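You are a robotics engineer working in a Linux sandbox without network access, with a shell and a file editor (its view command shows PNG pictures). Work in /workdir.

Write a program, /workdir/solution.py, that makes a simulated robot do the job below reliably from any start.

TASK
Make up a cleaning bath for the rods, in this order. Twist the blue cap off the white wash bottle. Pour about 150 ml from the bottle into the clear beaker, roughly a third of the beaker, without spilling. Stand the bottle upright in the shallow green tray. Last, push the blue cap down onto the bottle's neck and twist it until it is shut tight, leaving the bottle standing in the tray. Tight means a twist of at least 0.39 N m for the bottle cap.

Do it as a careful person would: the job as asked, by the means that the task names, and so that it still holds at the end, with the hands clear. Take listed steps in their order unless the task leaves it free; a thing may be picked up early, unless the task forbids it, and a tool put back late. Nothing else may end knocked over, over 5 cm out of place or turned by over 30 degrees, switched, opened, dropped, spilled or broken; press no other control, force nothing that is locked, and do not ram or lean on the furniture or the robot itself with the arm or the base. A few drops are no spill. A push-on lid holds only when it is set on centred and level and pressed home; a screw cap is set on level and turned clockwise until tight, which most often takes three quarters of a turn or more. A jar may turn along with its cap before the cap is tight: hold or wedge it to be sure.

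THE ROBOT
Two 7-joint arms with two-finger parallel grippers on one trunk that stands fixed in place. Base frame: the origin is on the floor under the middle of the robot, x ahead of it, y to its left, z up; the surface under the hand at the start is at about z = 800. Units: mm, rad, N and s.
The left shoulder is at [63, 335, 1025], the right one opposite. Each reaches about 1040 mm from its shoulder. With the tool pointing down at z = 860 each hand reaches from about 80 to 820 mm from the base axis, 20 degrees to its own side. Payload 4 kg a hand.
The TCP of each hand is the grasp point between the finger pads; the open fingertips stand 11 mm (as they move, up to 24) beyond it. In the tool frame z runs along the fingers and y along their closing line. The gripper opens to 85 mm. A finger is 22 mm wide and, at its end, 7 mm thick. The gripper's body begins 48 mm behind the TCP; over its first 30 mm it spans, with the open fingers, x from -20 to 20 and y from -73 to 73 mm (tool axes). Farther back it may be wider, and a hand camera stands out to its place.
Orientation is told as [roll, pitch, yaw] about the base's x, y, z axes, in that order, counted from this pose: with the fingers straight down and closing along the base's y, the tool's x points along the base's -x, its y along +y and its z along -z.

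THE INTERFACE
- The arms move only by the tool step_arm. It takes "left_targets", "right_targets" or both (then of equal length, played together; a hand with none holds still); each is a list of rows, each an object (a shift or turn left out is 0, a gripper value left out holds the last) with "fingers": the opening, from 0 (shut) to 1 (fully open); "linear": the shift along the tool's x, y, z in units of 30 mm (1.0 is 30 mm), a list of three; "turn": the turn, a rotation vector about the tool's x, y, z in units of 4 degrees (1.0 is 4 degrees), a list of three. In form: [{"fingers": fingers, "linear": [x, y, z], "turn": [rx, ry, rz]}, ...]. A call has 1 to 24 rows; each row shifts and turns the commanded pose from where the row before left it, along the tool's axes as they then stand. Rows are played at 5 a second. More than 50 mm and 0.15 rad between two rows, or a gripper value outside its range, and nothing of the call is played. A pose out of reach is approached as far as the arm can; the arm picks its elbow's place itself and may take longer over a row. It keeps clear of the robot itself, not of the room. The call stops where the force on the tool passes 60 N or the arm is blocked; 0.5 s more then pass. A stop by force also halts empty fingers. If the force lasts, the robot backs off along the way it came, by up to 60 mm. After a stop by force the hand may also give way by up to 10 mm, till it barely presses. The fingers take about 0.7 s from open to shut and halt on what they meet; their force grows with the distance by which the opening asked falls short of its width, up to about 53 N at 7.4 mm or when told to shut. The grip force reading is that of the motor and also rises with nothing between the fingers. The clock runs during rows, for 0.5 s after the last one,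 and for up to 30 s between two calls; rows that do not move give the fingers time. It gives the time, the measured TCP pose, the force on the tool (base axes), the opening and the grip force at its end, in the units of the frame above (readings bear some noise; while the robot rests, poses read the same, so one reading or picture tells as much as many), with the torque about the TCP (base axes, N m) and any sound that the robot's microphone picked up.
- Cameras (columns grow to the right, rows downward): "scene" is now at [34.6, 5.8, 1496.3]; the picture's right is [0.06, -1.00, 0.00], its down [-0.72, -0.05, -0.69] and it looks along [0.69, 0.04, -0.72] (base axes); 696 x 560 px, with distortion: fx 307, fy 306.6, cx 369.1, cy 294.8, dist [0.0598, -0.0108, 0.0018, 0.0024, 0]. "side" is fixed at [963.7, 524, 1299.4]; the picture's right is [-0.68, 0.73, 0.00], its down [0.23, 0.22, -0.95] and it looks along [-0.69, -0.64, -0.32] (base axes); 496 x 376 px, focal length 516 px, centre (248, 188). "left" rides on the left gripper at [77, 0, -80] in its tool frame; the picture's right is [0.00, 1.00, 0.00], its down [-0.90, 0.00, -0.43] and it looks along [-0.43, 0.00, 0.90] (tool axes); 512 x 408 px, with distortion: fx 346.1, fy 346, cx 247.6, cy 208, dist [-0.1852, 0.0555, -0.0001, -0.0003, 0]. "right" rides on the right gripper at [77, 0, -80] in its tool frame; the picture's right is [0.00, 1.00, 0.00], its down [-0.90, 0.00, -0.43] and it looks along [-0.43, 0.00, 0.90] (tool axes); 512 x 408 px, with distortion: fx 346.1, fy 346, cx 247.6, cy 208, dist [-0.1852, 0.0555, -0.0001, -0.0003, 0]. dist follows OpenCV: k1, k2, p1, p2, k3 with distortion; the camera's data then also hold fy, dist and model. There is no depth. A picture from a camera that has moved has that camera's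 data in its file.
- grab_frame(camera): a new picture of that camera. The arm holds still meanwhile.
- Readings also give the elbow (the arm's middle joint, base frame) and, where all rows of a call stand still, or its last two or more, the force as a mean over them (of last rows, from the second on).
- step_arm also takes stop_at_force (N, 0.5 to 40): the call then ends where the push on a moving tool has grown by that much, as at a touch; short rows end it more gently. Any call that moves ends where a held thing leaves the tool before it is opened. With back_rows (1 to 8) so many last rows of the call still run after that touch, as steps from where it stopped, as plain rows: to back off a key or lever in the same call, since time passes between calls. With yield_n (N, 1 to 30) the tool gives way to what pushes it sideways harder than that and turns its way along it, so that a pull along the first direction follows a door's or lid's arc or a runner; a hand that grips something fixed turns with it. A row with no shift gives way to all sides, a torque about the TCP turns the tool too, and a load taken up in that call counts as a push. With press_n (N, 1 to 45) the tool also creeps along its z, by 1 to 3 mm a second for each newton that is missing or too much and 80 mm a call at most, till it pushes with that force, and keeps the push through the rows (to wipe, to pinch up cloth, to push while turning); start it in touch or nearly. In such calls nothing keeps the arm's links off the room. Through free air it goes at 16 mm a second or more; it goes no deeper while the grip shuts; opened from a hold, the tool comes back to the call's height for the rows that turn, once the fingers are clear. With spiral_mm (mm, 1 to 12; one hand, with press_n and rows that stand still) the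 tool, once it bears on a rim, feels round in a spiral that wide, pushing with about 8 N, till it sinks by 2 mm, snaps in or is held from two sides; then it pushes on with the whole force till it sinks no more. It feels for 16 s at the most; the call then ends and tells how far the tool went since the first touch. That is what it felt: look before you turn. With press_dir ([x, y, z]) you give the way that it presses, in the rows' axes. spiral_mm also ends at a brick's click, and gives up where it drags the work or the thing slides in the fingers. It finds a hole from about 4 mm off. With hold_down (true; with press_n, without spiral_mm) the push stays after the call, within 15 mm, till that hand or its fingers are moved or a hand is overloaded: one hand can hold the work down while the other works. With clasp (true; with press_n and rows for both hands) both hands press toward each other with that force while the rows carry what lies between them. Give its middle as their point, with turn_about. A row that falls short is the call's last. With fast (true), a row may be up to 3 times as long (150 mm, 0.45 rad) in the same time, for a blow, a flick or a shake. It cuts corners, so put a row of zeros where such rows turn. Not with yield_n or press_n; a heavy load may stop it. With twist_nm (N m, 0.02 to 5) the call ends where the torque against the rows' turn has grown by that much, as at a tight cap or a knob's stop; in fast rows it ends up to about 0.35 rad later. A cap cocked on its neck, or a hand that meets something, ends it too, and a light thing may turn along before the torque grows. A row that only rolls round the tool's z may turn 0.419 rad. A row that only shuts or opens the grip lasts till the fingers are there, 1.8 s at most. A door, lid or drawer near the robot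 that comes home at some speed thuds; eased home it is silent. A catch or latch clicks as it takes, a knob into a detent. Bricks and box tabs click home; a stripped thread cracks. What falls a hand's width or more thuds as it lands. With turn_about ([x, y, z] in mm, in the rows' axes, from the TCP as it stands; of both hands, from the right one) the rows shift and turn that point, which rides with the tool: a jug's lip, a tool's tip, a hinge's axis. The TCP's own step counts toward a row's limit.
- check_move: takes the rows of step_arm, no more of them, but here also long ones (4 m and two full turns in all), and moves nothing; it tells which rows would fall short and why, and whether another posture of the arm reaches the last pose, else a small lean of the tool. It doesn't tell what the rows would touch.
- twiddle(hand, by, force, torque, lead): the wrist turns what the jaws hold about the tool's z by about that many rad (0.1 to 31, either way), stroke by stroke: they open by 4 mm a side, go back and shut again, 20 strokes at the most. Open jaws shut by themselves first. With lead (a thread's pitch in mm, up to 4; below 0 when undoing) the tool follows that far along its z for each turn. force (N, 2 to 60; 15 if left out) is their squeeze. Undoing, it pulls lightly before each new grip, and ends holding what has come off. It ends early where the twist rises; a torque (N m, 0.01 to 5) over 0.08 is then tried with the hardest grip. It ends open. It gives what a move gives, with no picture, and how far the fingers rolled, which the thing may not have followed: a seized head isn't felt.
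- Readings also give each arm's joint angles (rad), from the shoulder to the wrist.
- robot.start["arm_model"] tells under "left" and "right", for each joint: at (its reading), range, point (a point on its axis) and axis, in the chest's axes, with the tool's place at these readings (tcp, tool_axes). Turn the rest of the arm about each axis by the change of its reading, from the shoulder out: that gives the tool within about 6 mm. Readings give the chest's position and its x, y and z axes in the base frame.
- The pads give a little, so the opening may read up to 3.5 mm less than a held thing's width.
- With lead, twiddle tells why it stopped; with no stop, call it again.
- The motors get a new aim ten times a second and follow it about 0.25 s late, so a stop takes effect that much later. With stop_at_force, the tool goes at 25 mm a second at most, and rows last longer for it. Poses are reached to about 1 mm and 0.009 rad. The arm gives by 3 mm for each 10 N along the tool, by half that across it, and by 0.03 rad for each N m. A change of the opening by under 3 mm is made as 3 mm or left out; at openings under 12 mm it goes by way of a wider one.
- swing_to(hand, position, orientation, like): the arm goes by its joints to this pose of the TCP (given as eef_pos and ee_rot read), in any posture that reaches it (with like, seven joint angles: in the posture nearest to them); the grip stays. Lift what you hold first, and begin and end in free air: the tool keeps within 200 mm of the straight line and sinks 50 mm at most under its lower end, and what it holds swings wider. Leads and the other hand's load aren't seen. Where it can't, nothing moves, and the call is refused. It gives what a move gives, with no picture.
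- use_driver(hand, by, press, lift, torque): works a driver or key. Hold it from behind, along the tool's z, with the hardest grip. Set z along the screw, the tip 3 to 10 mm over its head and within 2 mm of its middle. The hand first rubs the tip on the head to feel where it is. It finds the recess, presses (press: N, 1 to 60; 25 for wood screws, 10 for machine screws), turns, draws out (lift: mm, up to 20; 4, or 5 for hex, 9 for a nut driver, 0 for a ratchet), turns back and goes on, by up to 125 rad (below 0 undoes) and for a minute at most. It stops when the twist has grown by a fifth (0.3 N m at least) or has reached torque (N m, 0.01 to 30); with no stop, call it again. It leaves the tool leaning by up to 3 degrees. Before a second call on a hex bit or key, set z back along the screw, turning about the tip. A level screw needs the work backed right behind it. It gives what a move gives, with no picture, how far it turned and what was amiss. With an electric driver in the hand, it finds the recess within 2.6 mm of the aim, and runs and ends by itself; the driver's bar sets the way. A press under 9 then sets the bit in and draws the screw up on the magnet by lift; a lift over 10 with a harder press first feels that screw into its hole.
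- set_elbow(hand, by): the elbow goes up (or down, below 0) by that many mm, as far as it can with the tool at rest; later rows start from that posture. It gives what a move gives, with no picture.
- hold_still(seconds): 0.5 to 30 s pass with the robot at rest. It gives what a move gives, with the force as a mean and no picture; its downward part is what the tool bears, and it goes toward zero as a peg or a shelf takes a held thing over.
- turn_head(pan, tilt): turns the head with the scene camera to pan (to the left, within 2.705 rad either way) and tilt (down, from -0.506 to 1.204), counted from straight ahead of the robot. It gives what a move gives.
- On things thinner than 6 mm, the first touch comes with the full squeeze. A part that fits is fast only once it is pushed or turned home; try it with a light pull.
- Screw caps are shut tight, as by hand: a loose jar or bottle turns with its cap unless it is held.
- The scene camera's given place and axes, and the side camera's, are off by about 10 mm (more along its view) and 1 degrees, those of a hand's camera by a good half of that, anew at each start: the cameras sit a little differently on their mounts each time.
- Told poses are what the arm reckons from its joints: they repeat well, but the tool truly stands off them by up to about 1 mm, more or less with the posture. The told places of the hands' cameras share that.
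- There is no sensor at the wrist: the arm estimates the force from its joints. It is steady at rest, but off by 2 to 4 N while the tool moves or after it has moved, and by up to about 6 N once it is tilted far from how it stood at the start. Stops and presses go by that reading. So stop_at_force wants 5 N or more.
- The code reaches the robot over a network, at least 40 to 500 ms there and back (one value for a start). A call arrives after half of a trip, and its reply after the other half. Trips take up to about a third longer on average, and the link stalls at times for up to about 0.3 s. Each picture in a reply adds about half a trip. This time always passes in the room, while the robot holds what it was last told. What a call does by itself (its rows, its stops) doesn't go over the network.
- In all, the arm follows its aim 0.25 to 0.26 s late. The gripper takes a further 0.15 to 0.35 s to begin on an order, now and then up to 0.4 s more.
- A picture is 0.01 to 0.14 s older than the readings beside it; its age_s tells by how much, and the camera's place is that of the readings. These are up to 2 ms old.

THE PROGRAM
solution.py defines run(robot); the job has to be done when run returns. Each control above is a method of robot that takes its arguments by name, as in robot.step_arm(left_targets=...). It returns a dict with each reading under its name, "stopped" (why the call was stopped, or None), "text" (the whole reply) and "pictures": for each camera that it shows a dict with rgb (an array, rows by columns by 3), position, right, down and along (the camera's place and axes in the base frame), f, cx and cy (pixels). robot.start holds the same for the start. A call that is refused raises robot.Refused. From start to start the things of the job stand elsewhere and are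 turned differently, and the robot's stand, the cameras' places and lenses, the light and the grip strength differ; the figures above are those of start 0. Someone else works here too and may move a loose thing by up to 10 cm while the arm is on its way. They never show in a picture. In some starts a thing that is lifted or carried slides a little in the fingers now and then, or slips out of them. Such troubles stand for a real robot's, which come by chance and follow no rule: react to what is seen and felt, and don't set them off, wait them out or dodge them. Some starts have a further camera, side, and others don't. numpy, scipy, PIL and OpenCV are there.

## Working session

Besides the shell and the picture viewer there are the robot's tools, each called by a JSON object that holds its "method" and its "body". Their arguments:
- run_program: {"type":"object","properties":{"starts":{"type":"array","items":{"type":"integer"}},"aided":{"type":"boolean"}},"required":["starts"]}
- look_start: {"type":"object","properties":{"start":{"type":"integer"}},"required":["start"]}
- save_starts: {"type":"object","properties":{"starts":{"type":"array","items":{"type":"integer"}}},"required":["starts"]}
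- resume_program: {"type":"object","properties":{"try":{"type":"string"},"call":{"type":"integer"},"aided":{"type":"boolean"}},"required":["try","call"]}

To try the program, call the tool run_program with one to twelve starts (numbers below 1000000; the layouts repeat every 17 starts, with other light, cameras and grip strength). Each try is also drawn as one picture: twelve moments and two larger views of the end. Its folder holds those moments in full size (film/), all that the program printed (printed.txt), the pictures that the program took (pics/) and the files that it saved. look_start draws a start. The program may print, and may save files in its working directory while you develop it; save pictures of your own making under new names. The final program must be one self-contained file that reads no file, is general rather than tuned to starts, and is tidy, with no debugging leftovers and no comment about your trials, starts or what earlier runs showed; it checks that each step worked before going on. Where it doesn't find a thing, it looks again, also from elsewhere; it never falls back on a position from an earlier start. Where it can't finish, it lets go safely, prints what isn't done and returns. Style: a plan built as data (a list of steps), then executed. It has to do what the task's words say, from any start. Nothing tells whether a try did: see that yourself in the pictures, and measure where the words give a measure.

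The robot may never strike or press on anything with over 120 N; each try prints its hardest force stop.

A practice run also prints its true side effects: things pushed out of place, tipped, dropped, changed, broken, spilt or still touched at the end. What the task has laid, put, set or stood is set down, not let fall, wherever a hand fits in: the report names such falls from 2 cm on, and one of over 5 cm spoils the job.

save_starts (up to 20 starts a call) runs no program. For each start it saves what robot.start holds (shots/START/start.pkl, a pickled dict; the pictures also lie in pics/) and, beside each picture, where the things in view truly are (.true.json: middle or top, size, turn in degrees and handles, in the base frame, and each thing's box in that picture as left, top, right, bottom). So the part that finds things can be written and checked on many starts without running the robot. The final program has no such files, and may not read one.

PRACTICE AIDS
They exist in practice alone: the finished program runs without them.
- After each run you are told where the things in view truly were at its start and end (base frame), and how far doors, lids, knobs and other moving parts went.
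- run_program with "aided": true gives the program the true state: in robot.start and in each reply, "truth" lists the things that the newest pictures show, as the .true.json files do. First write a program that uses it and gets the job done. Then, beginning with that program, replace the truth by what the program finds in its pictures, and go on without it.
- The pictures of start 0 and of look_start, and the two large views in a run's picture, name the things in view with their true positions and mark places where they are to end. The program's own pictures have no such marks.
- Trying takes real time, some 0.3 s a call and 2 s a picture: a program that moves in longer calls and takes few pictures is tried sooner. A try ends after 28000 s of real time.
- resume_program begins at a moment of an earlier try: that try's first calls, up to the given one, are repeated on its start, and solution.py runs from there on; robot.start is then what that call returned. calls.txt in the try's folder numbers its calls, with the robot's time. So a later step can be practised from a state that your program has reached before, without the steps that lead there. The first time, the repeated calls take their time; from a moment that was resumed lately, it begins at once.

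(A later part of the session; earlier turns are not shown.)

```bash
cd /workdir/dev; wc -l p*.py; cat p0_head.py p1_geom.py p2_view.py
```

```text
   68 p0_head.py
  173 p1_geom.py
  122 p2_view.py
  276 p3_find.py
  220 p4_plan.py
   97 p5_hand.py
  601 p6_job.py
 1557 total
"""Makes up the cleaning bath: cap off, 150 ml into the beaker, bottle into the tray, cap on tight.

One hand, the holder, takes the bottle from the side and pours by rolling its wrist. The other, the
capper, works the cap from above, lays it aside for the pour, and watches the level in the beaker.

Lengths are in mm and angles in rad, in the base frame unless said otherwise. A pose is (x, y, z,
yaw, dip, roll): the fingers point toward yaw and dip below level, and are rolled about themselves;
with no roll the hand's camera hangs beneath or behind them.
"""
import collections
import contextlib
import copy
import itertools
import math

import cv2
import numpy as np
from scipy import ndimage
from scipy.optimize import least_squares
from scipy.spatial.distance import cdist
from scipy.spatial.transform import Rotation

DEG = math.pi / 180
UP = np.array([0.0, 0.0, 1.0])
TOOL_DOWN = np.diag([-1.0, 1.0, -1.0])
SIDE = {"left": 1, "right": -1}
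BENCH = 800.0
WORKPLACE = (560.0, 0.0), (350, 520)  # middle and half size of what the arms can work on
CELL, FLAT_H, CLUTTER_H = 10, 24, 160

# The things of the job.
WANTED_ML, TIGHT_NM = 150.0, 0.6
BOTTLE_R, BOTTLE_H = 37.0, 188.0
BOTTLE_PROFILE = np.array([(0, 16.5), (14, 16.5), (16, 19), (20, 18.5), (52, 37), (188, 37)])  # from the mouth
MOUTH_R, NECK_R, COLLAR_DROP = 14.0, 16.5, 16.0
CAP_R, CAP_H, CAP_TOP, THREAD_PITCH = 19.0, 16.0, 191.0, 4.0
ML_PER_DEGREE = 20.0  # what a bottle of this shape gives as it is tilted on, once it flows
BEAKER_R, BEAKER_H, BORE_R, BEAKER_FLOOR = 39.0, 110.0, 36.0, 4.0
TRAY_SIZE, TRAY_H, TRAY_FLOOR = (138.0, 115.0), 16.0, 9.0

# How the hands take them.
GRIP_H, GRIP_PAST, GRIP_DIP, STAND_OFF = 95.0, 2.0, 25 * DEG, 75.0
CAP_SINK = 4.0  # how far the cap's top lies beyond the TCP
CAP_HOVER = 62.0  # from this height over the cap's seat the camera sees the mouth past the held cap
FINGERTIP = np.array([11.0, 0.0, 22.5])  # its corner in the tool frame, with the cap between the fingers
PINCH_H = 24.5  # the TCP's height for taking the cap off the bench
CARRY = 35.0  # how high the bottle is carried
MOST_SLIDE = np.array([18.0, 9.0, 0.12])  # beyond this the bottle is set down and taken anew
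IN_TRAY = 20.0  # how far the bottle may stand from the tray's middle
LEAST_TURN = 2.5  # a cap that binds sooner is not on its thread

# The hand in the tool frame: its camera, and balls (x, y, z, radius) that cover it, the fingers' first.
EYE, EYE_TILT = np.array([77.0, 0.0, -80.0]), 25.5 * DEG
HAND = np.array([(0, side * y, z, r) for y, z, r in ((46, 3, 12), (48, -20, 14), (56, -50, 18), (52, -78, 20))
                 for side in (-1, 1)]
                + [(83, 0, -88, 19), (55, 0, -108, 18), (-46, 0, -100, 22), (0, 0, -80, 38), (0, 0, -120, 44),
                   (58, 28, -158, 23), (58, -28, -158, 23), (0, 0, -165, 48), (0, 0, -215, 48),
                   (0, 0, -262, 48), (0, 0, -309, 54)], float)


class Setback(Exception):
    """A step did not work out; it may be tried again."""


class NoWay(Setback):
    """No clear route was found for an arm."""


# ---------------------------------------------------------------- geometry

def unit(v):
    v = np.asarray(v, float)
    return v / np.sqrt(np.einsum("...i,...i", v, v) + 1e-18)[..., None]


def rot(vector):
    return Rotation.from_rotvec(np.asarray(vector, float)).as_matrix()


def rotvec(R):
    return Rotation.from_matrix(R).as_rotvec()


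def heading(yaw):
    return np.stack([np.cos(yaw), np.sin(yaw), 0 * yaw], -1)


def gap(a, b):
    """Distance in the plane of the bench."""
    return np.linalg.norm(a[..., :2] - b[..., :2], axis=-1)


def shortfall(value, wanted):
    """0 where value is as large as wanted, 1 where it is 0."""
    return np.maximum(1 - value / wanted, 0) ** 2


def pose_at(place, yaw, dip, roll=0.0):
    return np.stack(np.broadcast_arrays(*np.moveaxis(place, -1, 0), yaw, dip, roll), -1)


def frame(pose):
    """The tool's axes, as columns."""
    angles = np.reshape(pose[..., 3:], (-1, 3)) + [0, math.pi / 2, 0]
    return Rotation.from_euler("ZYZ", angles).as_matrix().reshape(*pose.shape[:-1], 3, 3)


def shifted(pose, by):
    return pose + np.concatenate([by, 0 * by], -1)


def backed(pose, distance):
    return shifted(pose, -distance * frame(pose)[..., 2])


def raised(pose, z):
    """The pose, brought up to z if it is lower."""
    return shifted(pose, UP * np.maximum(z - pose[..., 2], 0)[..., None])


def between(stops, step, turn):
    """The poses along straight lines through stops, at most step and turn apart, without the first."""
    poses = []
    for a, b in itertools.pairwise(stops):
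        way = b - a
        count = math.ceil(max(np.linalg.norm(way[..., :3], axis=-1).max() / step,
                              np.abs(way[..., 3:]).sum(-1).max() / turn))
        poses += [a + way * (k + 1) / count for k in range(count)]
    return poses


def bottle_balls(foot):
    return np.array([(*foot + UP * h, r) for h, r in ((15, 40), (45, 40), (75, 40), (105, 40), (135, 40), (175, 25))])


def grip_pose(foot, yaw):
    """The holder's pose round an upright bottle."""
    return pose_at(foot + UP * GRIP_H + GRIP_PAST * heading(yaw), yaw, GRIP_DIP)


def pinch_pose(foot, yaw, dip):
    """The capper's pose round a loose cap, with the lowest point of the fingertips just over its foot."""
    pose = pose_at(foot + 2 * UP, yaw, dip)
    corner = FINGERTIP * [round(math.cos(dip) * 1.9), 1, 1]
    return shifted(pose, -frame(pose) @ corner)


def held_bottle(slide):
    """The mouth and the axis of the held bottle in the holder's tool frame.

    slide is how far it has gone along its axis, out of the fingers, and into an outward lean."""
    along, out, lean = np.moveaxis(slide, -1, 0)[..., None]
    upward, outward = np.array([[-1, 0, 0], [0, 0, 1]]) @ rot([0, GRIP_DIP, 0])
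    axis = upward * np.cos(lean) + outward * np.sin(lean)
    return (BOTTLE_H - GRIP_H + along) * axis + (out - GRIP_PAST) * outward, axis


# The same for a bottle just taken, and balls that cover it.
HELD_MOUTH, HELD_AXIS = held_bottle(np.zeros(3))
HELD = np.array([(*HELD_MOUTH - s * HELD_AXIS, r) for s, r in ((8, 17), (58, 37), (90, 37), (120, 37), (151, 37))]
                + [(*HELD_MOUTH - 180 * HELD_AXIS + rot(HELD_AXIS * k * math.pi / 4) @ [0, 30, 0], 9) for k in range(8)])


def pour_pose(beaker, yaw, sense, tilt, mouth=HELD_MOUTH):
    """The holder's pose that has the bottle tilted toward the beaker, its lip as low over it as is safe.

    sense is the way the wrist rolls, and mouth is where the bottle's mouth lies in the tool frame."""
    tilt = max(tilt, 1e-3)
    roll = math.acos((math.cos(tilt) - HELD_AXIS[2] ** 2) / HELD_AXIS[0] ** 2)
    pose = pose_at(beaker, yaw, GRIP_DIP, sense * roll)
    axes = frame(pose)
    toward = unit(axes @ HELD_AXIS * [1, 1, 0])
    short = np.interp(tilt, [0, 55 * DEG], [100, 10])
    along = np.linspace(0, BOTTLE_H, 95)
    bulge = np.interp(along, *BOTTLE_PROFILE.T) - NECK_R
    behind = along * math.sin(tilt) - bulge * math.cos(tilt)
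    below = along * math.cos(tilt) + bulge * math.sin(tilt)
    over_rim = BEAKER_H + 12 + below[short + behind < BEAKER_R + 10].max(initial=0)
    lip = UP * max(over_rim, CARRY + below.max()) - short * toward
    return shifted(pose, lip + NECK_R * (UP * math.sin(tilt) - toward * math.cos(tilt)) - axes @ mouth)


def look_pose(target, yaw, slope, distance):
    """The pose whose camera looks down at target by slope, with target clear of the fingers."""
    pose = pose_at(target, yaw, slope + EYE_TILT - 13 * DEG)
    sight = heading(yaw) * np.cos(slope)[..., None] - UP * np.sin(slope)[..., None]
    return shifted(pose, -sight * distance[..., None] - frame(pose) @ EYE)


class Arm:
    """Kinematics of one arm, for many postures at a time."""

    def __init__(self, model, chest):
        self.at = np.array(model["at"])
        self.low, self.high = np.array(model["range"]).T
        self.points = np.array(model["point"]) + chest
        self.axes = unit(model["axis"])
        self.skews = np.cross(np.eye(3), self.axes[:, None])
        self.tcp = np.array(model["tcp"]) + chest
        self.tool = Rotation.from_matrix(np.array(model["tool_axes"]).T).as_matrix()

    def forward(self, q):
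        """The TCPs, tool axes, joint places and joint axes of postures q."""
        R, shift = np.tile(np.eye(3), (len(q), 1, 1)), np.zeros((len(q), 3))
        points, axes = np.empty((2, len(q), 7, 3))
        for i, K in enumerate(self.skews):
            points[:, i], axes[:, i] = R @ self.points[i] + shift, R @ self.axes[i]
            angle = (q[:, i] - self.at[i])[:, None, None]
            R = R @ (np.eye(3) + np.sin(angle) * K + (1 - np.cos(angle)) * (K @ K))
            shift = points[:, i] - R @ self.points[i]
        return R @ self.tcp + shift, R @ self.tool, points, axes

    def inverse(self, poses, q, rounds):
        """Postures near q that reach the poses, and by how much each falls short."""
        wanted = frame(poses)
        for left in range(rounds, -1, -1):
            tcp, tool, points, axes = self.forward(q)
            error = np.c_[(poses[:, :3] - tcp) / 300, rotvec(wanted @ tool.transpose(0, 2, 1))]
            if left == 0:
                return q, 300 * np.linalg.norm(error, axis=1)
            Jt = np.concatenate([np.cross(axes, tcp[:, None] - points) / 300, axes], 2)
            damped = Jt.transpose(0, 2, 1) @ Jt + 1e-3 * np.eye(6)
            step = (Jt @ np.linalg.solve(damped, error[..., None]))[..., 0]
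            step /= np.maximum(1, 2 * np.abs(step).max(1, keepdims=True))
            q = np.clip(q + step, self.low, self.high)

    def strain(self, q):
        """What postures cost for being near a joint's end, a stretched elbow or a straight wrist."""
        spare = np.minimum(np.minimum(q - self.low, self.high - q).min(1), q[:, 3] - 0.3)
        return np.where(spare > 0.02, 3 * shortfall(spare, 0.4) + shortfall(np.abs(q[:, 5]), 0.3), np.inf)

    def balls(self, q, load=HELD[:0]):
        """Balls that cover the load, the hand and the arm in postures q."""
        tcp, tool, points, _ = self.forward(q)
        carried = np.r_[load, HAND]
        shares = np.array([0.2, 0.4, 0.6, 0.8, 1.0])[:, None]
        links = [points[:, None, a] + shares * (points[:, None, b] - points[:, None, a]) for a, b in ((5, 3), (3, 1))]
        centres = np.concatenate([tcp[:, None] + carried[:, :3] @ tool.transpose(0, 2, 1), *links], 1)
        return np.dstack([centres, np.tile(np.r_[carried[:, 3], [52] * 10], (len(q), 1))])


# ---------------------------------------------------------------- pictures

class View:
    """One picture with the geometry of the camera that took it."""

    def __init__(self, camera, picture):
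        self.camera = camera
        told = np.array([picture[k] for k in ("right", "down", "along")], float)
        self.told = np.array(picture["position"], float), Rotation.from_matrix(told).as_matrix()
        self.origin, self.axes = self.told
        f = picture["f"]
        self.K = np.array([[f, 0, picture["cx"]], [0, picture.get("fy", f), picture["cy"]], [0, 0, 1.0]])
        self.dist = np.array(picture.get("dist", np.zeros(5)), float)
        self.rgb = np.asarray(picture["rgb"])
        tone = cv2.GaussianBlur(np.log(self.rgb.astype(np.float32) + 20), (0, 0), 0.7)
        self.light = tone.mean(2)
        colour = tone - self.light[..., None]
        grey = np.abs(colour).max(2) < 0.15
        red, green, blue = np.moveaxis(colour - np.median(colour[grey], 0), 2, 0)
        self.blue, self.green = blue - red, green - np.maximum(red, blue)
        self.hidden = np.zeros(self.light.shape, np.uint8)

    def correct(self, mount):
        """Takes in how the camera sits off its told place: a shift and a turn, in its own axes."""
        self.origin = self.told[0] + mount[:3] @ self.told[1]
        self.axes = rot(mount[3:6]) @ self.told[1]
        return self

    def project(self, points):
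        shape = np.shape(points)[:-1]
        x, y, z = (self.axes @ (np.reshape(points, (-1, 3)) - self.origin).T).astype(np.float32)
        z = np.maximum(z, 1e-3)
        x, y = x / z, y / z
        r2 = np.minimum(x * x + y * y, 3)
        k1, k2, p1, p2, k3 = self.dist.tolist()
        (fx, _, cx), (_, fy, cy), _ = self.K.tolist()
        gain = 1 + r2 * (k1 + r2 * (k2 + r2 * k3)) + 2 * p1 * y + 2 * p2 * x
        return np.stack([(x * gain + p2 * r2) * fx + cx, (y * gain + p1 * r2) * fy + cy], -1).reshape(*shape, 2)

    def slopes(self, pixels):
        """The lines of sight through pixels, in the camera's axes, one unit deep."""
        pixels = np.asarray(pixels, float).reshape(-1, 1, 2)
        flat = cv2.undistortPointsIter(pixels, self.K, self.dist, None, None, (cv2.TERM_CRITERIA_COUNT, 20, 0))
        return np.c_[flat.reshape(-1, 2), np.ones(len(pixels))]

    def sample(self, image, points):
        """The values of image where the points show; nan where they are hidden or out of the picture."""
        pixels = self.project(points)
        count = pixels.size // 2
        table = np.resize(pixels.reshape(-1, 2), (count // 1024 + 1, 1024, 2))
        image = np.where(self.hidden, np.nan, image).astype(np.float32)
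        values = cv2.remap(image, table, None, cv2.INTER_LINEAR, borderValue=math.nan)
        return values.ravel()[:count].reshape(pixels.shape[:-1])

    def hide(self, balls):
        """Leaves out of the picture what these balls cover."""
        for *centre, radius in balls:
            sight = unit(centre - self.origin)
            if (centre - self.origin) @ self.axes[2] > radius:
                rim = rot(sight * np.arange(16)[:, None] * math.pi / 8) @ unit(np.cross(sight, self.axes[1]))
                cv2.fillConvexPoly(self.hidden, self.project(centre + radius * rim).clip(-9e3, 9e3).astype(np.int32), 1)
        return self


def level_grid(centre, half, step, z):
    x, y = (centre[i] + np.arange(-(half[i] // step), half[i] // step + 1) * step for i in range(2))
    return np.stack(np.broadcast_arrays(x[:, None], y[None], float(z)), -1)


def grain_matches(views, step=2.0, half=12, reach=12):
    """Spots of the bench's grain that show in two views: pairs of (view, lines of sight)."""
    grid, edge = level_grid(*WORKPLACE, step, BENCH), half + reach
    grains, usable = [], []
    for view in views:
        flat = np.nan_to_num(view.sample(view.light, grid))
        fine = cv2.GaussianBlur(flat, (0, 0), 0.7) - cv2.GaussianBlur(flat, (0, 0), 4)
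        calm = ~ndimage.maximum_filter((np.abs(fine) > 0.22) | (flat < 1), 7)
        grains.append(np.tanh(fine / 0.06) * calm)
        usable.append(ndimage.uniform_filter(calm.astype(float), 2 * half + 1) > 0.9)
    matches = []
    for a, b in itertools.combinations(range(len(views)), 2):
        spots = []
        for i, j in np.argwhere((usable[a] & usable[b])[edge:-edge:16, edge:-edge:16]) * 16 + edge:
            fit = cv2.matchTemplate(grains[b][i - edge:i + edge + 1, j - edge:j + edge + 1],
                                    grains[a][i - half:i + half + 1, j - half:j + half + 1], cv2.TM_CCOEFF_NORMED)
            u, v = np.unravel_index(fit.argmax(), fit.shape)
            if fit[u, v] > 0.6 and 0 < min(u, v) and max(u, v) < 2 * reach:
                shift = [u - reach + crest(fit[u - 1:u + 2, v]), v - reach + crest(fit[u, v - 1:v + 2]), 0]
                spots.append((grid[i, j], grid[i, j] + step * np.array(shift)))
        if spots:
            matches.append([(views[k], views[k].slopes(views[k].project(points)))
                            for k, points in zip((a, b), np.array(spots).transpose(1, 0, 2))])
    return matches


def crest(three):
    """Where the parabola through three values peaks, counted from the middle one."""
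    return 0.5 * (three[2] - three[0]) / max(2 * three[1] - three[0] - three[2], 1e-9)


def calibrate(views):
    """How each camera sits off its told place, from making the views agree on the bench's grain."""
    matches = grain_matches(views)
    hand, head = [4, 4, 7] + [0.008] * 3 + [1] * 3, [7, 7, 15] + [0.014] * 3 + [0] * 3

    def mounts(x):
        return dict(zip(("left", "right", "scene"), x.reshape(3, 9) * [hand, hand, head]))

    def on_bench(view, slopes, mount):
        origin, rays = view.correct(mount[view.camera]).origin + mount[view.camera][6:], slopes @ view.axes
        return origin[:2] + rays[:, :2] * (BENCH - origin[2]) / rays[:, 2:]

    def misfit(x):
        mount = mounts(x)
        return np.concatenate([(on_bench(*a, mount) - on_bench(*b, mount)).ravel() for a, b in matches] + [3 * x])

    x = np.zeros(27)
    for scale in (3, 1):
        x = least_squares(misfit, x, loss="soft_l1", f_scale=scale, xtol=1e-3).x
    return mounts(x)
```

```bash
cd /workdir/dev; cat p3_find.py
```

```text
# ---------------------------------------------------------------- finding things

SHOWS = 0.4  # the quality from which a thing counts as seen
CAP_SHOWS = 0.5  # the same for a cap that is searched for, as other things are blue too


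def ring(height, radius, count=32, part=1.0, middle=0.0):
    """Outline points on a circle, or on part of it; middle 0 is the side toward the camera."""
    return np.array([(height, radius, middle + t * part * math.pi, 0) for t in np.linspace(-1, 1, count, False) + 1 / count])


def near_arc(height, radius, count=12):
    """Outline points on the arc of a circle that lies between the two flanks."""
    return np.array([(height, radius, 0, t) for t in np.linspace(-0.9, 0.9, count)])


def flanks(low, high, radius, count=10):
    """Outline points on the two straight sides of a cylinder."""
    return np.array([(h, radius, 0, t) for h in np.linspace(low, high, count) for t in (-1, 1)])


def outline(view, shape, feet, axes, width):
    """Points just inside, on and just outside the outline of a round thing, for many poses of it."""
    height, radius, angle, share = shape.T
    axes = np.broadcast_to(axes, feet.shape)
    rise = ((view.origin - feet) * axes).sum(1, keepdims=True)
    toward = view.origin - feet - rise * axes
    away = np.linalg.norm(toward, axis=1, keepdims=True)
    frame = np.stack([unit(toward), np.cross(axes, unit(toward)), axes], 1)
    angle = angle + share * np.arccos(np.minimum(radius / away, 1))
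    out = np.stack([np.cos(angle), np.sin(angle), 0 * angle], -1)
    on = out * radius[:, None] + UP * height[:, None]
    sight = unit(on - np.c_[away, 0 * away, rise][:, None])
    across = unit(out - sight * np.einsum("...i,...i", out, sight)[..., None]) @ frame
    return feet[:, None] + on @ frame + width * np.array([-1, 0, 1])[:, None, None, None] * across


def lighter(view, points):
    inside, _, outside = view.sample(view.light, points)
    return np.tanh((inside - outside) / 0.3)


def hazier(view, points):
    inside, _, outside = view.sample(view.light, points)
    return np.tanh((inside - outside) / 0.1) * (np.abs(inside - outside) < 0.8)


def darker(view, points):
    return -lighter(view, points)


def any_edge(view, points):
    inside, _, outside = view.sample(view.light, points)
    return np.tanh(np.abs(inside - outside) / 0.2)


def bright_line(view, points):
    inside, on, outside = view.sample(view.light, points)
    return np.tanh(np.minimum(on - inside, on - outside) / 0.08 + 0.3)


def blue_edge(view, points):
    light, blue = view.sample(view.light, points[::2]), view.sample(view.blue, points[::2])
    return np.tanh(np.hypot(light[0] - light[1], blue[0] - blue[1]) / 0.35) * np.clip(blue[0] / 0.15 - 0.5, -0.3, 1)


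def blue(view, points):
    return np.clip(view.sample(view.blue, points[1]) / 0.15 - 1, -1, 1)


def not_blue(view, points):
    return -blue(view, points)


def no_more_blue(view, points):
    return not_blue(view, points) - 1


BODY = [(lighter, np.r_[near_arc(3, BOTTLE_R - 1), flanks(8, 130, BOTTLE_R, 12)])]
CLOSE_BODY = [(any_edge, flanks(8, 130, BOTTLE_R, 30))]
CAP = [(blue_edge, np.r_[ring(0, CAP_R, 20, 0.42, math.pi), near_arc(-CAP_H, CAP_R, 20)]),
       (lighter, ring(0, CAP_R, 8, 0.35)), (blue, ring(0, 9, 12))]
MOUTH = [(darker, ring(0, MOUTH_R, 12, 0.3)), (blue_edge, ring(-COLLAR_DROP - 1, CAP_R, 24, 0.48)),
         (not_blue, ring(0, 9, 12, 0.5))]
LOOSE_CAP = [(blue_edge, np.r_[ring(CAP_H / 2, CAP_R, 16, 0.42, math.pi), near_arc(-CAP_H / 2, CAP_R, 16), flanks(-6, 6, CAP_R, 3)]),
             (no_more_blue, ring(0, 2 * CAP_R, 8))]
BLUE_SPOT = [(blue, ring(0, 7, 12)), (not_blue, ring(0, 2 * CAP_R, 12))]
HOLLOW = [(darker, ring(CAP_H, CAP_R - 3.5, 12, 0.3, math.pi))]
CAPPED = BODY + [(blue_edge, ring(CAP_TOP, CAP_R, 24))]
UNCAPPED = BODY + [(blue_edge, ring(BOTTLE_H - COLLAR_DROP - 1, CAP_R, 8, 0.45))]
BEAKER = [(bright_line, ring(BEAKER_H - 1, BEAKER_R - 0.7, 24)),
          (hazier, np.r_[near_arc(3, BEAKER_R - 1.5, 8), flanks(10, 95, BEAKER_R, 6)])]


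def match(views, model, feet, axes, width, either_end=False):
    """How well the outline of model shows in views for each pose: 1 at best, about 0 by chance."""
    total, seen = np.zeros(len(feet)), np.zeros(len(feet))
    for view in views:
        step = max(width, 1.5 * np.linalg.norm(feet.mean(0) - view.origin) / view.K[0, 0])
        facing = np.sign(((view.origin - feet) * axes).sum(1, keepdims=True)) if either_end else 1
        for test, shape in model:
            values = test(view, outline(view, shape, feet, facing * axes, step))
            total += np.nansum(values, 1)
            seen += np.isfinite(values).sum(1)
    return total / np.maximum(seen, sum(len(shape) for _, shape in model) * (0.3 + 0.2 * len(views)))


def refine(score, guess, spread, width):
    """The best parameters near guess and their score, by ever narrower random sampling."""
    random, mean, cover = np.random.default_rng(0), np.array(guess, float), np.diag(np.square(spread))
    for turn in range(12):
        trials = random.multivariate_normal(mean, cover, 300)
        best = trials[np.argsort(score(trials, width * 0.75 ** turn))[-30:]]
        cover = 0.2 * cover + 1.3 * np.cov(best.T)
        mean = best.mean(0)
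    return mean, float(score(mean[None], 0)[0])


def search(score, centre, half, step):
    """The places on a grid that score best among their neighbours, the best first."""
    grid = level_grid(centre, half, step, 0)[..., :2]
    values = np.concatenate([score(part, step) for part in np.array_split(grid.reshape(-1, 2), grid.size // 4000 + 1)])
    values = values.reshape(grid.shape[:2])
    peaks = values == ndimage.maximum_filter(values, 9)
    return grid[peaks][np.argsort(-values[peaks])[:5]]


def find_standing(views, model, z, area=WORKPLACE, step=4):
    """Where on level z an upright round thing stands, most likely in the area's middle, and how well it shows."""
    def score(places, width):
        return match(views, model, np.c_[places, np.full(len(places), z)], UP, max(width, 2.5))

    place, quality = max((refine(score, place, [step] * 2, step) for place in search(score, *area, step)),
                         key=lambda found: found[1] + 0.15 * (math.dist(found[0], area[0][:2]) < 10))
    return np.r_[place, z], quality


def find_near(view, model, guess, spread):
    """Where exactly an upright round thing is that lies near guess and as high, and how well it shows."""
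    def score(places, width):
        return match([view], model, places, UP, width) - (gap(places, guess) / 40) ** 2

    place, quality = refine(score, guess, [spread, spread, 0], spread)
    return place, quality * (gap(place, guess) < 3 * spread)


def find_held_cap(view, tcp, axes):
    """The cap in the fingers: the middle of its top in the tool frame and its lean, and how well it shows."""
    usual = np.array([0, 0, CAP_SINK, 0])

    def score(trials, width):
        upward = np.c_[np.sin(trials[:, 3]), 0 * trials[:, 3], -np.cos(trials[:, 3])]
        unusual = (((trials - usual) / [35, 8, 35, 1]) ** 2).sum(1)
        return match([view], CAP, tcp + trials[:, :3] @ axes.T, upward @ axes.T, width) - unusual

    return refine(score, usual, [3, 0.7, 3, 0.05], 4)


def find_slide(own_view, other_view, model, tcp, axes, last):
    """How the held bottle has slid: as last, unless the views clearly show otherwise.

    The holding hand's camera sees the flanks from close by; the other one sees the two ends."""
    def best(view, shape, slides, width):
        mouths, upward = held_bottle(slides)
        feet = tcp + (mouths - BOTTLE_H * upward) @ axes.T
        fit = np.max([match([view], shape, feet + aside * axes[:, 1], upward @ axes.T, width)
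                      for aside in np.linspace(-2, 2, 7)], 0) - np.abs(slides - last) @ [0.003, 0.012, 1.2]
        note("slide", slides[fit.argmax()], fit.max())
        return slides[fit.argmax()]

    slides = np.array(list(itertools.product(last[:1], range(-10, 32), np.linspace(-0.2, 0.2, 21))))
    _, out, lean = best(own_view, CLOSE_BODY, slides, 0.8)
    return best(other_view, model, np.array([(along, out, lean) for along in range(-50, 15)]), 2.5)


def find_loose_cap(views, z, area):
    """Where on level z the loose cap lies, the yaw of its axis if it is on its side, and how well it shows."""
    def middles(trials, height):
        return np.c_[trials[:, :2], np.full(len(trials), z + height)]

    def spot(trials, _):
        return match(views, BLUE_SPOT, middles(trials, 12), UP, 0)

    def flat(trials, width):
        return match(views, LOOSE_CAP, middles(trials, CAP_H / 2), UP, width)

    def on_side(trials, width):
        return match(views, LOOSE_CAP, middles(trials, CAP_R), heading(trials[:, 2]), width, either_end=True)

    fits = []
    for place in search(spot, *area, 6)[:3]:
        fits += [refine(flat, place, [5, 5], 6)] + [refine(on_side, [*place, yaw], [5, 5, 0.5], 6) for yaw in (0, 1, 2)]
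    (x, y, *yaw), quality = max(fits, key=lambda found: found[1])
    return np.array([x, y, z]), yaw[0] if yaw else None, quality


def liquid_volume(view, before, beaker, expected):
    """The ml in the beaker, or None if no surface shows against a view from before the pour.

    It goes by the surface's far edge, below which the picture gets lighter and bluer; the near edge
    is easily mistaken for the beaker's floor."""
    heights = np.arange(0, BEAKER_H - 10, 0.5)
    volumes = math.pi * BORE_R ** 2 * (heights - BEAKER_FLOOR) / 1000
    shape = np.concatenate([ring(h, BORE_R, 31, 0.4, math.pi) for h in heights])
    points = outline(view, shape, beaker[None], UP, 0)[1].reshape(len(heights), -1, 3)

    def edge(now, then, contrast):
        change = np.nan_to_num(view.sample(now, points) - before.sample(then, points))
        steps = -ndimage.gaussian_filter1d(ndimage.uniform_filter1d(change, 3), 3.5, axis=0, order=1)
        return ndimage.gaussian_filter1d(np.tanh(steps / contrast).mean(1), 2)

    fit = (edge(view.light, before.light, 0.006) + edge(view.blue, before.blue, 0.003)) / 2 - ((volumes - expected) / 360) ** 2
    note("level", heights[fit.argmax()], fit.max(), volumes[fit.argmax()], expected)
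    return volumes[fit.argmax()] if fit.max() > 0.25 else None


def mean_seen(values, least):
    """The mean over the last axis of what was seen, made smaller where fewer than least values were."""
    return np.nansum(values, -1) / np.maximum(np.isfinite(values).sum(-1), least)


def find_tray(views, area=WORKPLACE):
    """The middle of the tray, and how well its green rim shows."""
    z, half = BENCH + TRAY_H - 3, np.array(TRAY_SIZE) / 2
    along = np.linspace(-0.85, 0.85, 8)
    border = np.array([p for side in (-1, 1) for t in along for p in (side + 1j * t, t + 1j * side)])
    normal = np.trunc(border.real) + 1j * np.trunc(border.imag)
    border = border.real * half[0] + 1j * border.imag * half[1]

    def green(places, offsets):
        points = (places[:, :1] + 1j * places[:, 1:2]) + offsets
        points = np.stack([points.real, points.imag, np.full(points.shape, z)], -1)
        return np.concatenate([np.clip(view.sample(view.green, points) / 0.15, 0, 1) for view in views], -1)

    def filled(places, _):
        return mean_seen(green(places, 0.7 * border[::2] * np.exp(2j * np.arange(16))), 8 + 3 * len(views))

    def framed(poses, width):
        inside, outside = (green(poses, (border + side * max(width, 4) * normal) * np.exp(1j * poses[:, 2:]))
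                           for side in (-1, 1))
        return mean_seen(inside - outside, 12 + 6 * len(views))

    fits = [refine(framed, [*place, yaw], [10, 10, 0.4], 18)
            for place in search(filled, *area, 10)[:2] for yaw in np.arange(3) * math.pi / 3]
    pose, quality = max(fits, key=lambda found: found[1])
    return np.array([pose[0], pose[1], BENCH + TRAY_FLOOR]), quality


def bare_bench(view):
    """Where the picture shows bare bench: wide stretches that are dull grey and have no sharp edge."""
    edge = cv2.morphologyEx(view.light, cv2.MORPH_GRADIENT, np.ones((3, 3)))
    usual = np.nanmedian(view.sample(view.light, level_grid(*WORKPLACE, 20, BENCH)))
    calm = (edge < 0.18) & (view.light < usual + 0.6) & (np.abs(view.blue) < 0.15) & (view.green < 0.08)
    regions = ndimage.label(ndimage.minimum_filter(calm & (view.hidden == 0), 5))[0]
    wide = np.bincount(regions.ravel()) > 0.04 * regions.size
    return ndimage.maximum_filter(wide[regions] & (regions > 0), 3)


def clutter_heights(views):
    """For a grid over the workplace: how high something may stand there, as no view saw past it.

    A thing that hides no bench beyond its own footprint from any view is flat."""
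    grid, low = level_grid(*WORKPLACE, CELL, BENCH), BENCH + FLAT_H / 2
    points = grid + UP * np.arange(4, CLUTTER_H, 8)[:, None, None, None]
    bare = np.array([view.sample(bare_bench(view), points) for view in views])
    filled = np.logical_and.accumulate(~(bare > 0.5).any(0))
    covered = filled[0] | ((bare[:, 1] > 0.5).sum(0) < 0.3 * np.isfinite(bare[:, 1]).sum(0))
    footprint, standing = ndimage.maximum_filter(covered, 3).astype(float), np.zeros_like(filled)
    for view, seen in zip(views, np.isfinite(bare)):
        behind = points + (points - view.origin) * (low - points[..., 2:]) / (points[..., 2:] - view.origin[2])
        cells = np.moveaxis((behind - grid[0, 0])[..., :2] / CELL, -1, 0)
        standing |= filled & seen & (ndimage.map_coordinates(footprint, cells, order=0) == 0)
    tall = ndimage.uniform_filter(standing.sum(0) - 0.06 * filled.sum(0), 7) > 0
    return BENCH + np.maximum(FLAT_H * covered, 8 * filled.sum(0) * tall)
```

```bash
cd /workdir/dev; cat p4_plan.py p5_hand.py
```

```text
# ---------------------------------------------------------------- planning

YAWS = np.arange(-45, 361, 15) * DEG  # for the left hand; the right one's are mirrored
TURNS = np.arange(-120, 121, 15) * DEG
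TRUNK = np.array([(0, 0, z, 75) for z in range(800, 1600, 100)], float)
ELBOW_UP = np.array([[0.4, 0.3, 0.0, 1.5, 0.0, 1.4, 1.5]])
POSTURES = np.array([(0.4, 0.5, out, 1.5, wrist, 1.0, roll) for out in (-0.3, 0.5) for wrist in (-1.5, 1.5) for roll in (-1.5, 1.5)])
SWING_Z, CRUISES = 1110, [0, 1050, 1100, 1150]
IN_FINGERS = np.array([[0.0, 0, 10, 26]])  # a ball that covers the held cap
FROM_ABOVE = [(slope * DEG, distance) for slope, distance in ((65, 420), (45, 420), (40, 560))]  # slopes and distances to look from
FROM_ASIDE = [(slope * DEG, distance) for slope in (26, 34) for distance in (310, 380)]


def clearance(points, balls):
    """How far each point is from the nearest of balls."""
    return (cdist(points.reshape(-1, 3), balls[:, :3]) - balls[:, 3]).min(1).reshape(points.shape[:-1])


class Room:
    """What stands on the bench: the clutter as a field of distances, and the things of the job."""

    def __init__(self, heights, bottle, beaker, tray):
        self.bottle, self.beaker, self.tray, self.cap = bottle, beaker, tray, None
        self.grid = level_grid(*WORKPLACE, CELL, BENCH)
        heights = np.where(np.minimum(gap(self.grid, bottle), gap(self.grid, beaker)) < BEAKER_R + 15, BENCH, heights)
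        heights = np.where(gap(self.grid, tray) < 90, np.minimum(heights, BENCH + TRAY_H), heights)
        self.bare = heights == BENCH
        above = BENCH + 4 * np.arange(75) > heights[..., None]
        self.field = ndimage.distance_transform_edt(above, sampling=(CELL, CELL, 4))

    def cells(self, points):
        return np.moveaxis((points - self.grid[0, 0]) / (CELL, CELL, 4), -1, 0)

    def crowding(self, balls, bottle, others):
        """What it costs to have balls so near the clutter, the beaker, a standing bottle and other balls."""
        centres, radii = balls[..., :3], balls[..., 3]
        clutter = ndimage.map_coordinates(self.field, self.cells(centres), order=1, mode="nearest") - radii
        solid = clearance(centres, np.r_[TRUNK, others])
        for foot, radius, height in ((self.beaker, BEAKER_R, BEAKER_H), (bottle, BOTTLE_R, CAP_TOP)):
            if foot is not None:
                aside, above = gap(centres, foot) - radius, centres[..., 2] - foot[2] - height
                solid = np.minimum(solid, np.hypot(np.maximum(aside, 0), np.maximum(above, 0)))
        clutter, solid = clutter.min(-1), (solid - radii).min(-1)
        return np.where((clutter > -20) & (solid > 0), 3 * shortfall(clutter, 20) + 4 * shortfall(solid, 35), np.inf)

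    def is_bare(self, points):
        return ndimage.map_coordinates(self.bare, self.cells(points)[:2], order=0)

    def beneath(self, place):
        """The point of the bench or of the tray's floor that lies under place."""
        return np.r_[place[:2], self.tray[2] if gap(place, self.tray) < TRAY_SIZE[1] / 2 else BENCH]

    def free_spots(self, radius):
        """Places on the bare bench where a thing may be put for a while, those nearest the bottle first."""
        roomy = CELL * ndimage.distance_transform_edt(np.pad(self.bare, 1))[1:-1, 1:-1] > radius + 25
        for thing in (self.beaker, self.tray, self.cap):
            roomy &= thing is None or gap(self.grid, thing) > radius + 105
        spots = self.grid[::3, ::3][(roomy & (self.grid[..., 0] > 360))[::3, ::3]]
        return spots[np.argsort(gap(spots, self.bottle))]


class Routes:
    """Candidate routes of one hand: their named legs, their cost, and the pose and posture they end in."""

    def __init__(self, hand, room):
        self.arm, self.side, self.room = hand.arm, hand.side, room
        self.pose, self.q, self.cost, self.legs = hand.pose[None], hand.q[None], np.zeros(1), {}
        self.swept, self.ends = [], {}

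    def pick(self, index):
        picked = copy.copy(self)
        picked.pose, picked.q, picked.cost = self.pose[index], self.q[index], self.cost[index]
        picked.legs = {name: stops[index] for name, stops in self.legs.items()}
        picked.swept = [q[index] for q in self.swept]
        return picked

    def branch(self, *choices):
        """Every route with every combination of choices, and what each of these has chosen."""
        index, *chosen = np.indices([len(self.cost), *map(len, choices)]).reshape(len(choices) + 1, -1)
        return self.pick(index), *(np.array(choice)[i] for choice, i in zip(choices, chosen))

    def follow(self, name, stops, bottle=None, others=HELD[:0], load=HELD[:0]):
        """Adds a leg through stops, at the cost of its length, its worst moment and its last."""
        stops = np.stack(np.broadcast_arrays(self.pose, *stops), 1)
        way = np.diff(stops, axis=1)
        length = np.linalg.norm(way[..., :3], axis=2).sum(1) / 1500 + np.abs(way[..., 3:]).sum((1, 2)) / 15
        self.q, alive = self.q.copy(), np.flatnonzero(np.isfinite(self.cost))
        worst, last = np.zeros((2, len(length)))
        for poses in between(stops.transpose(1, 0, 2), 45, 0.3):
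            if len(alive):
                q, short = self.arm.inverse(poses[alive], self.q[alive], 2)
                cost = self.arm.strain(q) + self.room.crowding(self.arm.balls(q, load), bottle, others)
                self.q[alive], last[alive] = q, np.where(short < 3, cost, np.inf)
                worst, alive = np.maximum(worst, last), alive[np.isfinite(last[alive])]
            self.swept = self.swept + [self.q.copy()]
        self.ends = {**self.ends, name: len(self.swept)}
        self.pose, self.cost, self.legs = stops[:, -1], self.cost + length + worst + last / 2, {**self.legs, name: stops[:, 1:]}
        return self

    def balls(self, load=HELD[:0], after=None, until=None):
        """Balls that cover the arm along the first route, between the ends of two of its legs."""
        postures = np.array(self.swept)[self.ends.get(after):self.ends.get(until), 0]
        return self.arm.balls(postures[::-2], load).reshape(-1, 4)

    def best(self, count):
        """The cheapest of the possible routes, one for each end pose."""
        order = np.argsort(self.cost)[:np.isfinite(self.cost).sum()]
        if not len(order):
            raise NoWay("no clear way was found for the arm")
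        ends = np.c_[(heading(self.pose[:, 3]) * 9).round(), self.pose[:, 4:].round(2), np.sign(self.pose[:, 5]), self.q[:, 5] > 0][order]
        return self.pick(order[np.sort(np.unique(ends, axis=0, return_index=True)[1])[:count]])

    def fly(self, name, goals, heights, others):
        """Adds a leg of the capper to goals (a pose for each route), at one of several heights."""
        routes, cruise = self.branch(heights)
        goals = np.repeat(goals, len(routes.cost) // len(goals), 0)
        stops = [raised(routes.pose, cruise), raised(goals, cruise), goals]
        return routes.follow(name, stops, self.room.bottle, others, IN_FINGERS)

    def carry(self, name, goals, others=HELD[:0]):
        """Adds a leg that takes the bottle to above goals: low if it can, round or over what is in the way."""
        routes, way = self.branch([(CARRY, 0), (CARRY, 110), (CARRY, -110), (CARRY + 35, 0), (BEAKER_H + 30, 0)])
        lift, bend = way.T
        goals = np.repeat(goals, len(routes.cost) // len(goals), 0)
        start, end = (raised(pose, BENCH + GRIP_H + lift) for pose in (routes.pose, goals))
        middle = shifted((start + end) / 2, bend[:, None] * unit(np.cross(UP, (end - start)[:, :3])))
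        routes.cost = routes.cost + (lift - CARRY) / 20
        routes.follow(name + " up", [start], others=others)
        return routes.follow(name, [middle, end, raised(goals, BENCH + GRIP_H + CARRY)], others=others, load=HELD)


def over_cap(hand, tops):
    """For caps with these tops: what it costs the hand to work them from above, and the balls of its arm there."""
    cost, q = np.zeros(len(tops)), np.repeat(ELBOW_UP, len(tops), 0)
    for height in (CAP_HOVER, 0):
        q, short = hand.arm.inverse(pose_at(tops + UP * height, hand.side * math.pi / 2, math.pi / 2), q, 15)
        cost = np.maximum(cost, np.where(short < 2, hand.arm.strain(q), np.inf))
    return cost, hand.arm.balls(q)[:, 11:]


def plan_take(routes, others):
    """To the standing bottle, from any side and in any posture."""
    bottle, present = routes.room.bottle, routes.q
    routes, yaw, seed = routes.branch(np.arange(0, 360, 15) * DEG, POSTURES * [routes.side, 1, routes.side, 1, 1, 1, 1])
    routes.pose = raised(backed(grip_pose(bottle, yaw), STAND_OFF), SWING_Z)
    routes.q, short = routes.arm.inverse(routes.pose, seed, 25)
    routes.cost = routes.cost + np.where(short < 1, np.abs(routes.q - present).sum(1) / 30, np.inf)
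    routes.legs, routes.swept = {"swing": routes.pose[:, None]}, [routes.q]
    grip = grip_pose(bottle, yaw)
    return routes.follow("reach", [backed(grip, STAND_OFF)], bottle, others).follow("grip", [grip], None, others).best(16)


def plan_shift(routes, spots, others):
    """With the bottle to one of spots."""
    routes, spot, turn = routes.branch(spots, np.array([-60, -30, 0, 30, 60]) * DEG)
    routes = routes.carry("shift", grip_pose(spot, routes.pose[:, 3] + turn), others).best(40)
    return routes.follow("stand", [shifted(routes.pose, -CARRY * UP)], others=others).best(20)


def plan_pour(routes, looks):
    """With the bottle to the beaker's side, through the whole tilt and upright again, in sight of one of looks."""
    routes, turn, sense = routes.branch(TURNS, [-1, 1])
    routes = routes.carry("to beaker", pour_pose(routes.room.beaker, routes.pose[:, 3] + turn, sense, 0)).best(80)
    tilts = np.array([20, 40, 55, 70, 85, 100, 70, 55, 30, 0]) * DEG
    arc = [pour_pose(routes.room.beaker, routes.pose[:, 3], np.sign(routes.pose[:, 5]), tilt) for tilt in tilts]
    routes = routes.follow("pour", arc, load=HELD).best(30)
    for i in range(len(routes.cost)):
        swept = routes.pick([i]).balls(HELD, after="to beaker")
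        routes.cost[i] += (looks.cost + hindrance(looks, routes.room.beaker, swept, swept)).min()
    return routes.best(30)


def plan_tray(routes, capping, fetching):
    """With the bottle into the tray and the empty hand away, clear of the capper's balls there and, if it can, at the cap."""
    routes, turn = routes.branch(TURNS)
    tray = routes.room.tray
    routes = routes.carry("to tray", grip_pose(tray, routes.pose[:, 3] + turn)).best(60)
    down = grip_pose(tray, routes.pose[:, 3])
    routes.follow("into tray", [down], others=capping)
    routes.cost += np.minimum(routes.room.crowding(routes.arm.balls(routes.q), None, fetching), 5)
    away = backed(down, STAND_OFF)
    return routes.follow("away", [away, shifted(away, 120 * UP)]).best(1)


def plan_above(routes, places, turns, others):
    """To a pose with the fingers straight down over one of places, from which they can go down there and turn."""
    routes, place, yaw = routes.branch(places, routes.side * YAWS)
    routes = routes.fly("reach", pose_at(place + CAP_HOVER * UP, yaw, math.pi / 2), CRUISES, others).best(20)
    bottle = routes.room.bottle if gap(places[0], routes.room.bottle) > BOTTLE_R else None
    return routes.follow("work", [routes.pose + [0, 0, -CAP_HOVER, turn, 0, 0] for turn in turns], bottle, others).best(1)


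def plan_turn_over(routes, foot, yaws, dip, others):
    """To a loose cap with the fingers tilted by dip, and with it a little way up and on to the opposite tilt."""
    routes, yaw = routes.branch(yaws)
    routes = routes.fly("reach", shifted(pinch_pose(foot, yaw, dip), 50 * UP), CRUISES, others).best(30)
    bottle = routes.room.bottle
    routes, turn = routes.follow("grip", [shifted(routes.pose, -50 * UP)], bottle, others).branch(1.5 * TURNS)
    lifted = shifted(routes.pose, 20 * UP)
    routes.follow("turn", [lifted, pose_at(lifted[:, :3], lifted[:, 3] + turn, 140 * DEG)], bottle, others)
    return routes.follow("away", [shifted(routes.pose, 50 * UP)], bottle, others).best(1)


def plan_looks(routes, foot, views, others):
    """To poses that look at what stands at foot; those with bare bench behind it cost less."""
    routes, yaw, view = routes.branch(routes.side * YAWS, views)
    behind = [foot + far * heading(yaw + aside) for far in (60, 85, 110, 135) for aside in (-0.25, 0, 0.25)]
    routes.cost = 2 * (1 - routes.room.is_bare(np.array(behind)).mean(0))
    return routes.fly("reach", look_pose(foot + 60 * UP, yaw, *view.T), [1090, 1160], others).best(50)


def hindrance(looks, foot, swept, screen):
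    """What it costs the routes of plan_looks that the balls swept are near the arm, and screen in the line of sight."""
    balls, target = looks.arm.balls(looks.q, IN_FINGERS), foot + 35 * UP
    eyes = looks.pose[:, :3] + frame(looks.pose) @ EYE
    sight = clearance(target + np.linspace(0.15, 0.9, 10)[:, None, None] * (eyes - target), screen).min(0)
    room = (clearance(balls[..., :3], swept) - balls[..., 3]).min(1)
    return np.where(room > 5, 4 * shortfall(room, 45) + 8 * shortfall(np.maximum(sight, -10), 40), np.inf)


# ---------------------------------------------------------------- the hands

class Hand:
    """One arm: its last readings, the pose it was told, and its moves."""

    def __init__(self, robot, name):
        self.robot, self.name, self.side = robot, name, SIDE[name]
        self.arm = Arm(robot.start["arm_model"][name], np.array(robot.start["chest position"]))
        self.read(robot.start)
        self.pose = self.aim = self.at_rest = None

    def read(self, reply):
        self.tcp = np.array(reply[self.name + "_eef_pos"])
        self.axes = Rotation.from_euler("xyz", reply[self.name + "_ee_rot"]).as_matrix() @ TOOL_DOWN
        self.q = np.array(reply[self.name + "_joint angles"])
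        self.opening = reply[self.name + "_opening"]
        return reply["stopped"] if "stopped" in reply else None

    def balls(self):
        return self.arm.balls(self.q[None])[0]

    def sweep(self, stops):
        """Balls that cover the arm on a short way through stops."""
        poses = np.array([self.pose, *between([self.pose, *stops], 50, 0.3)])
        return self.arm.balls(self.arm.inverse(poses, np.tile(self.q, (len(poses), 1)), 8)[0]).reshape(-1, 4)

    def take_stock(self, near):
        """After a call that left the hand somewhere else than told: goes on from where it is."""
        twist = rotvec(self.axes @ frame(near).T)[2]
        self.pose, self.aim = pose_at(self.tcp, near[3] + twist, near[4], near[5]), (self.tcp, self.axes)

    def swing(self, pose, near=ELBOW_UP):
        q, _ = self.arm.inverse(pose[None], near, 25)
        self.read(self.robot.swing_to(
            hand=self.name, position=pose[:3].tolist(), like=q[0].tolist(),
            orientation=Rotation.from_matrix(frame(pose) @ TOOL_DOWN).as_euler("xyz").tolist()))
        self.pose, self.aim = pose, (pose[:3], frame(pose))

    def rows(self, rows, **options):
        return self.read(self.robot.step_arm(**{self.name + "_targets": rows}, **options))

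    def move(self, stops, step=40, turn=0.13, **options):
        """Goes along straight lines through stops. Returns why it was stopped, or None."""
        poses = between([self.pose, *stops], step, turn)
        if np.abs(self.aim[1] - frame(self.pose)).max() > 0.005:
            poses.insert(0, self.pose)
        for start in range(0, len(poses), 24):
            part = np.array(poses[start:start + 24])
            aims = [self.aim, *zip(part[:, :3], frame(part))]
            stopped = self.rows([{"linear": (axes.T @ (next_place - place) / 30).tolist(),
                                  "turn": (rotvec(axes.T @ next_axes) / (4 * DEG)).tolist()}
                                 for (place, axes), (next_place, next_axes) in itertools.pairwise(aims)], **options)
            off = np.linalg.norm(part[:, :3] - self.tcp, axis=1) + 200 * np.linalg.norm(frame(part) - self.axes, axis=(1, 2))
            self.pose, self.aim = part[-1], aims[-1]
            if stopped or off[-1] > 20:
                self.take_stock(part[off.argmin()])
                return stopped or "the arm fell short of its aim"
        return None

    def go(self, stops, step=40, turn=0.13):
        stopped = self.move(stops, step, turn)
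        if stopped:
            raise Setback(f"the {self.name} arm was stopped: {stopped}")

    def settle(self, pose):
        """Goes to pose and takes out what the arm is then still off by."""
        self.go([pose], 20)
        if np.linalg.norm(self.tcp - pose[:3]) > 0.7:
            self.aim = self.tcp, self.aim[1]
            self.pose = pose_at(self.tcp, *pose[3:])
            self.go([pose])

    def lower(self, depth):
        """Goes down until it meets something, by depth at the most. Tells whether it did."""
        return self.move([shifted(self.pose, -depth * UP)], 4, stop_at_force=6) is not None

    def fingers(self, opening):
        self.rows([{"fingers": opening}, {}, {}])

    def work(self, reply):
        """Takes in a call in which the hand turned about its fingers and found its own height."""
        before, stopped = self.q[6], self.read(reply)
        self.take_stock(pose_at(self.tcp, self.pose[3] - self.side * (self.q[6] - before), *self.pose[4:]))
        return stopped or ""

    def twiddle(self, **options):
        """Turns what the fingers hold. Returns why it ended, and how far they rolled."""
        reply = self.robot.twiddle(hand=self.name, **options)
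        return self.work(reply), reply["fingers rolled"]

    def press(self, rows, **options):
        return self.work(self.robot.step_arm(**{self.name + "_targets": rows}, press_n=12, **options))

    def holds(self, radius):
        return -6 < self.opening - 2 * radius < 3
```

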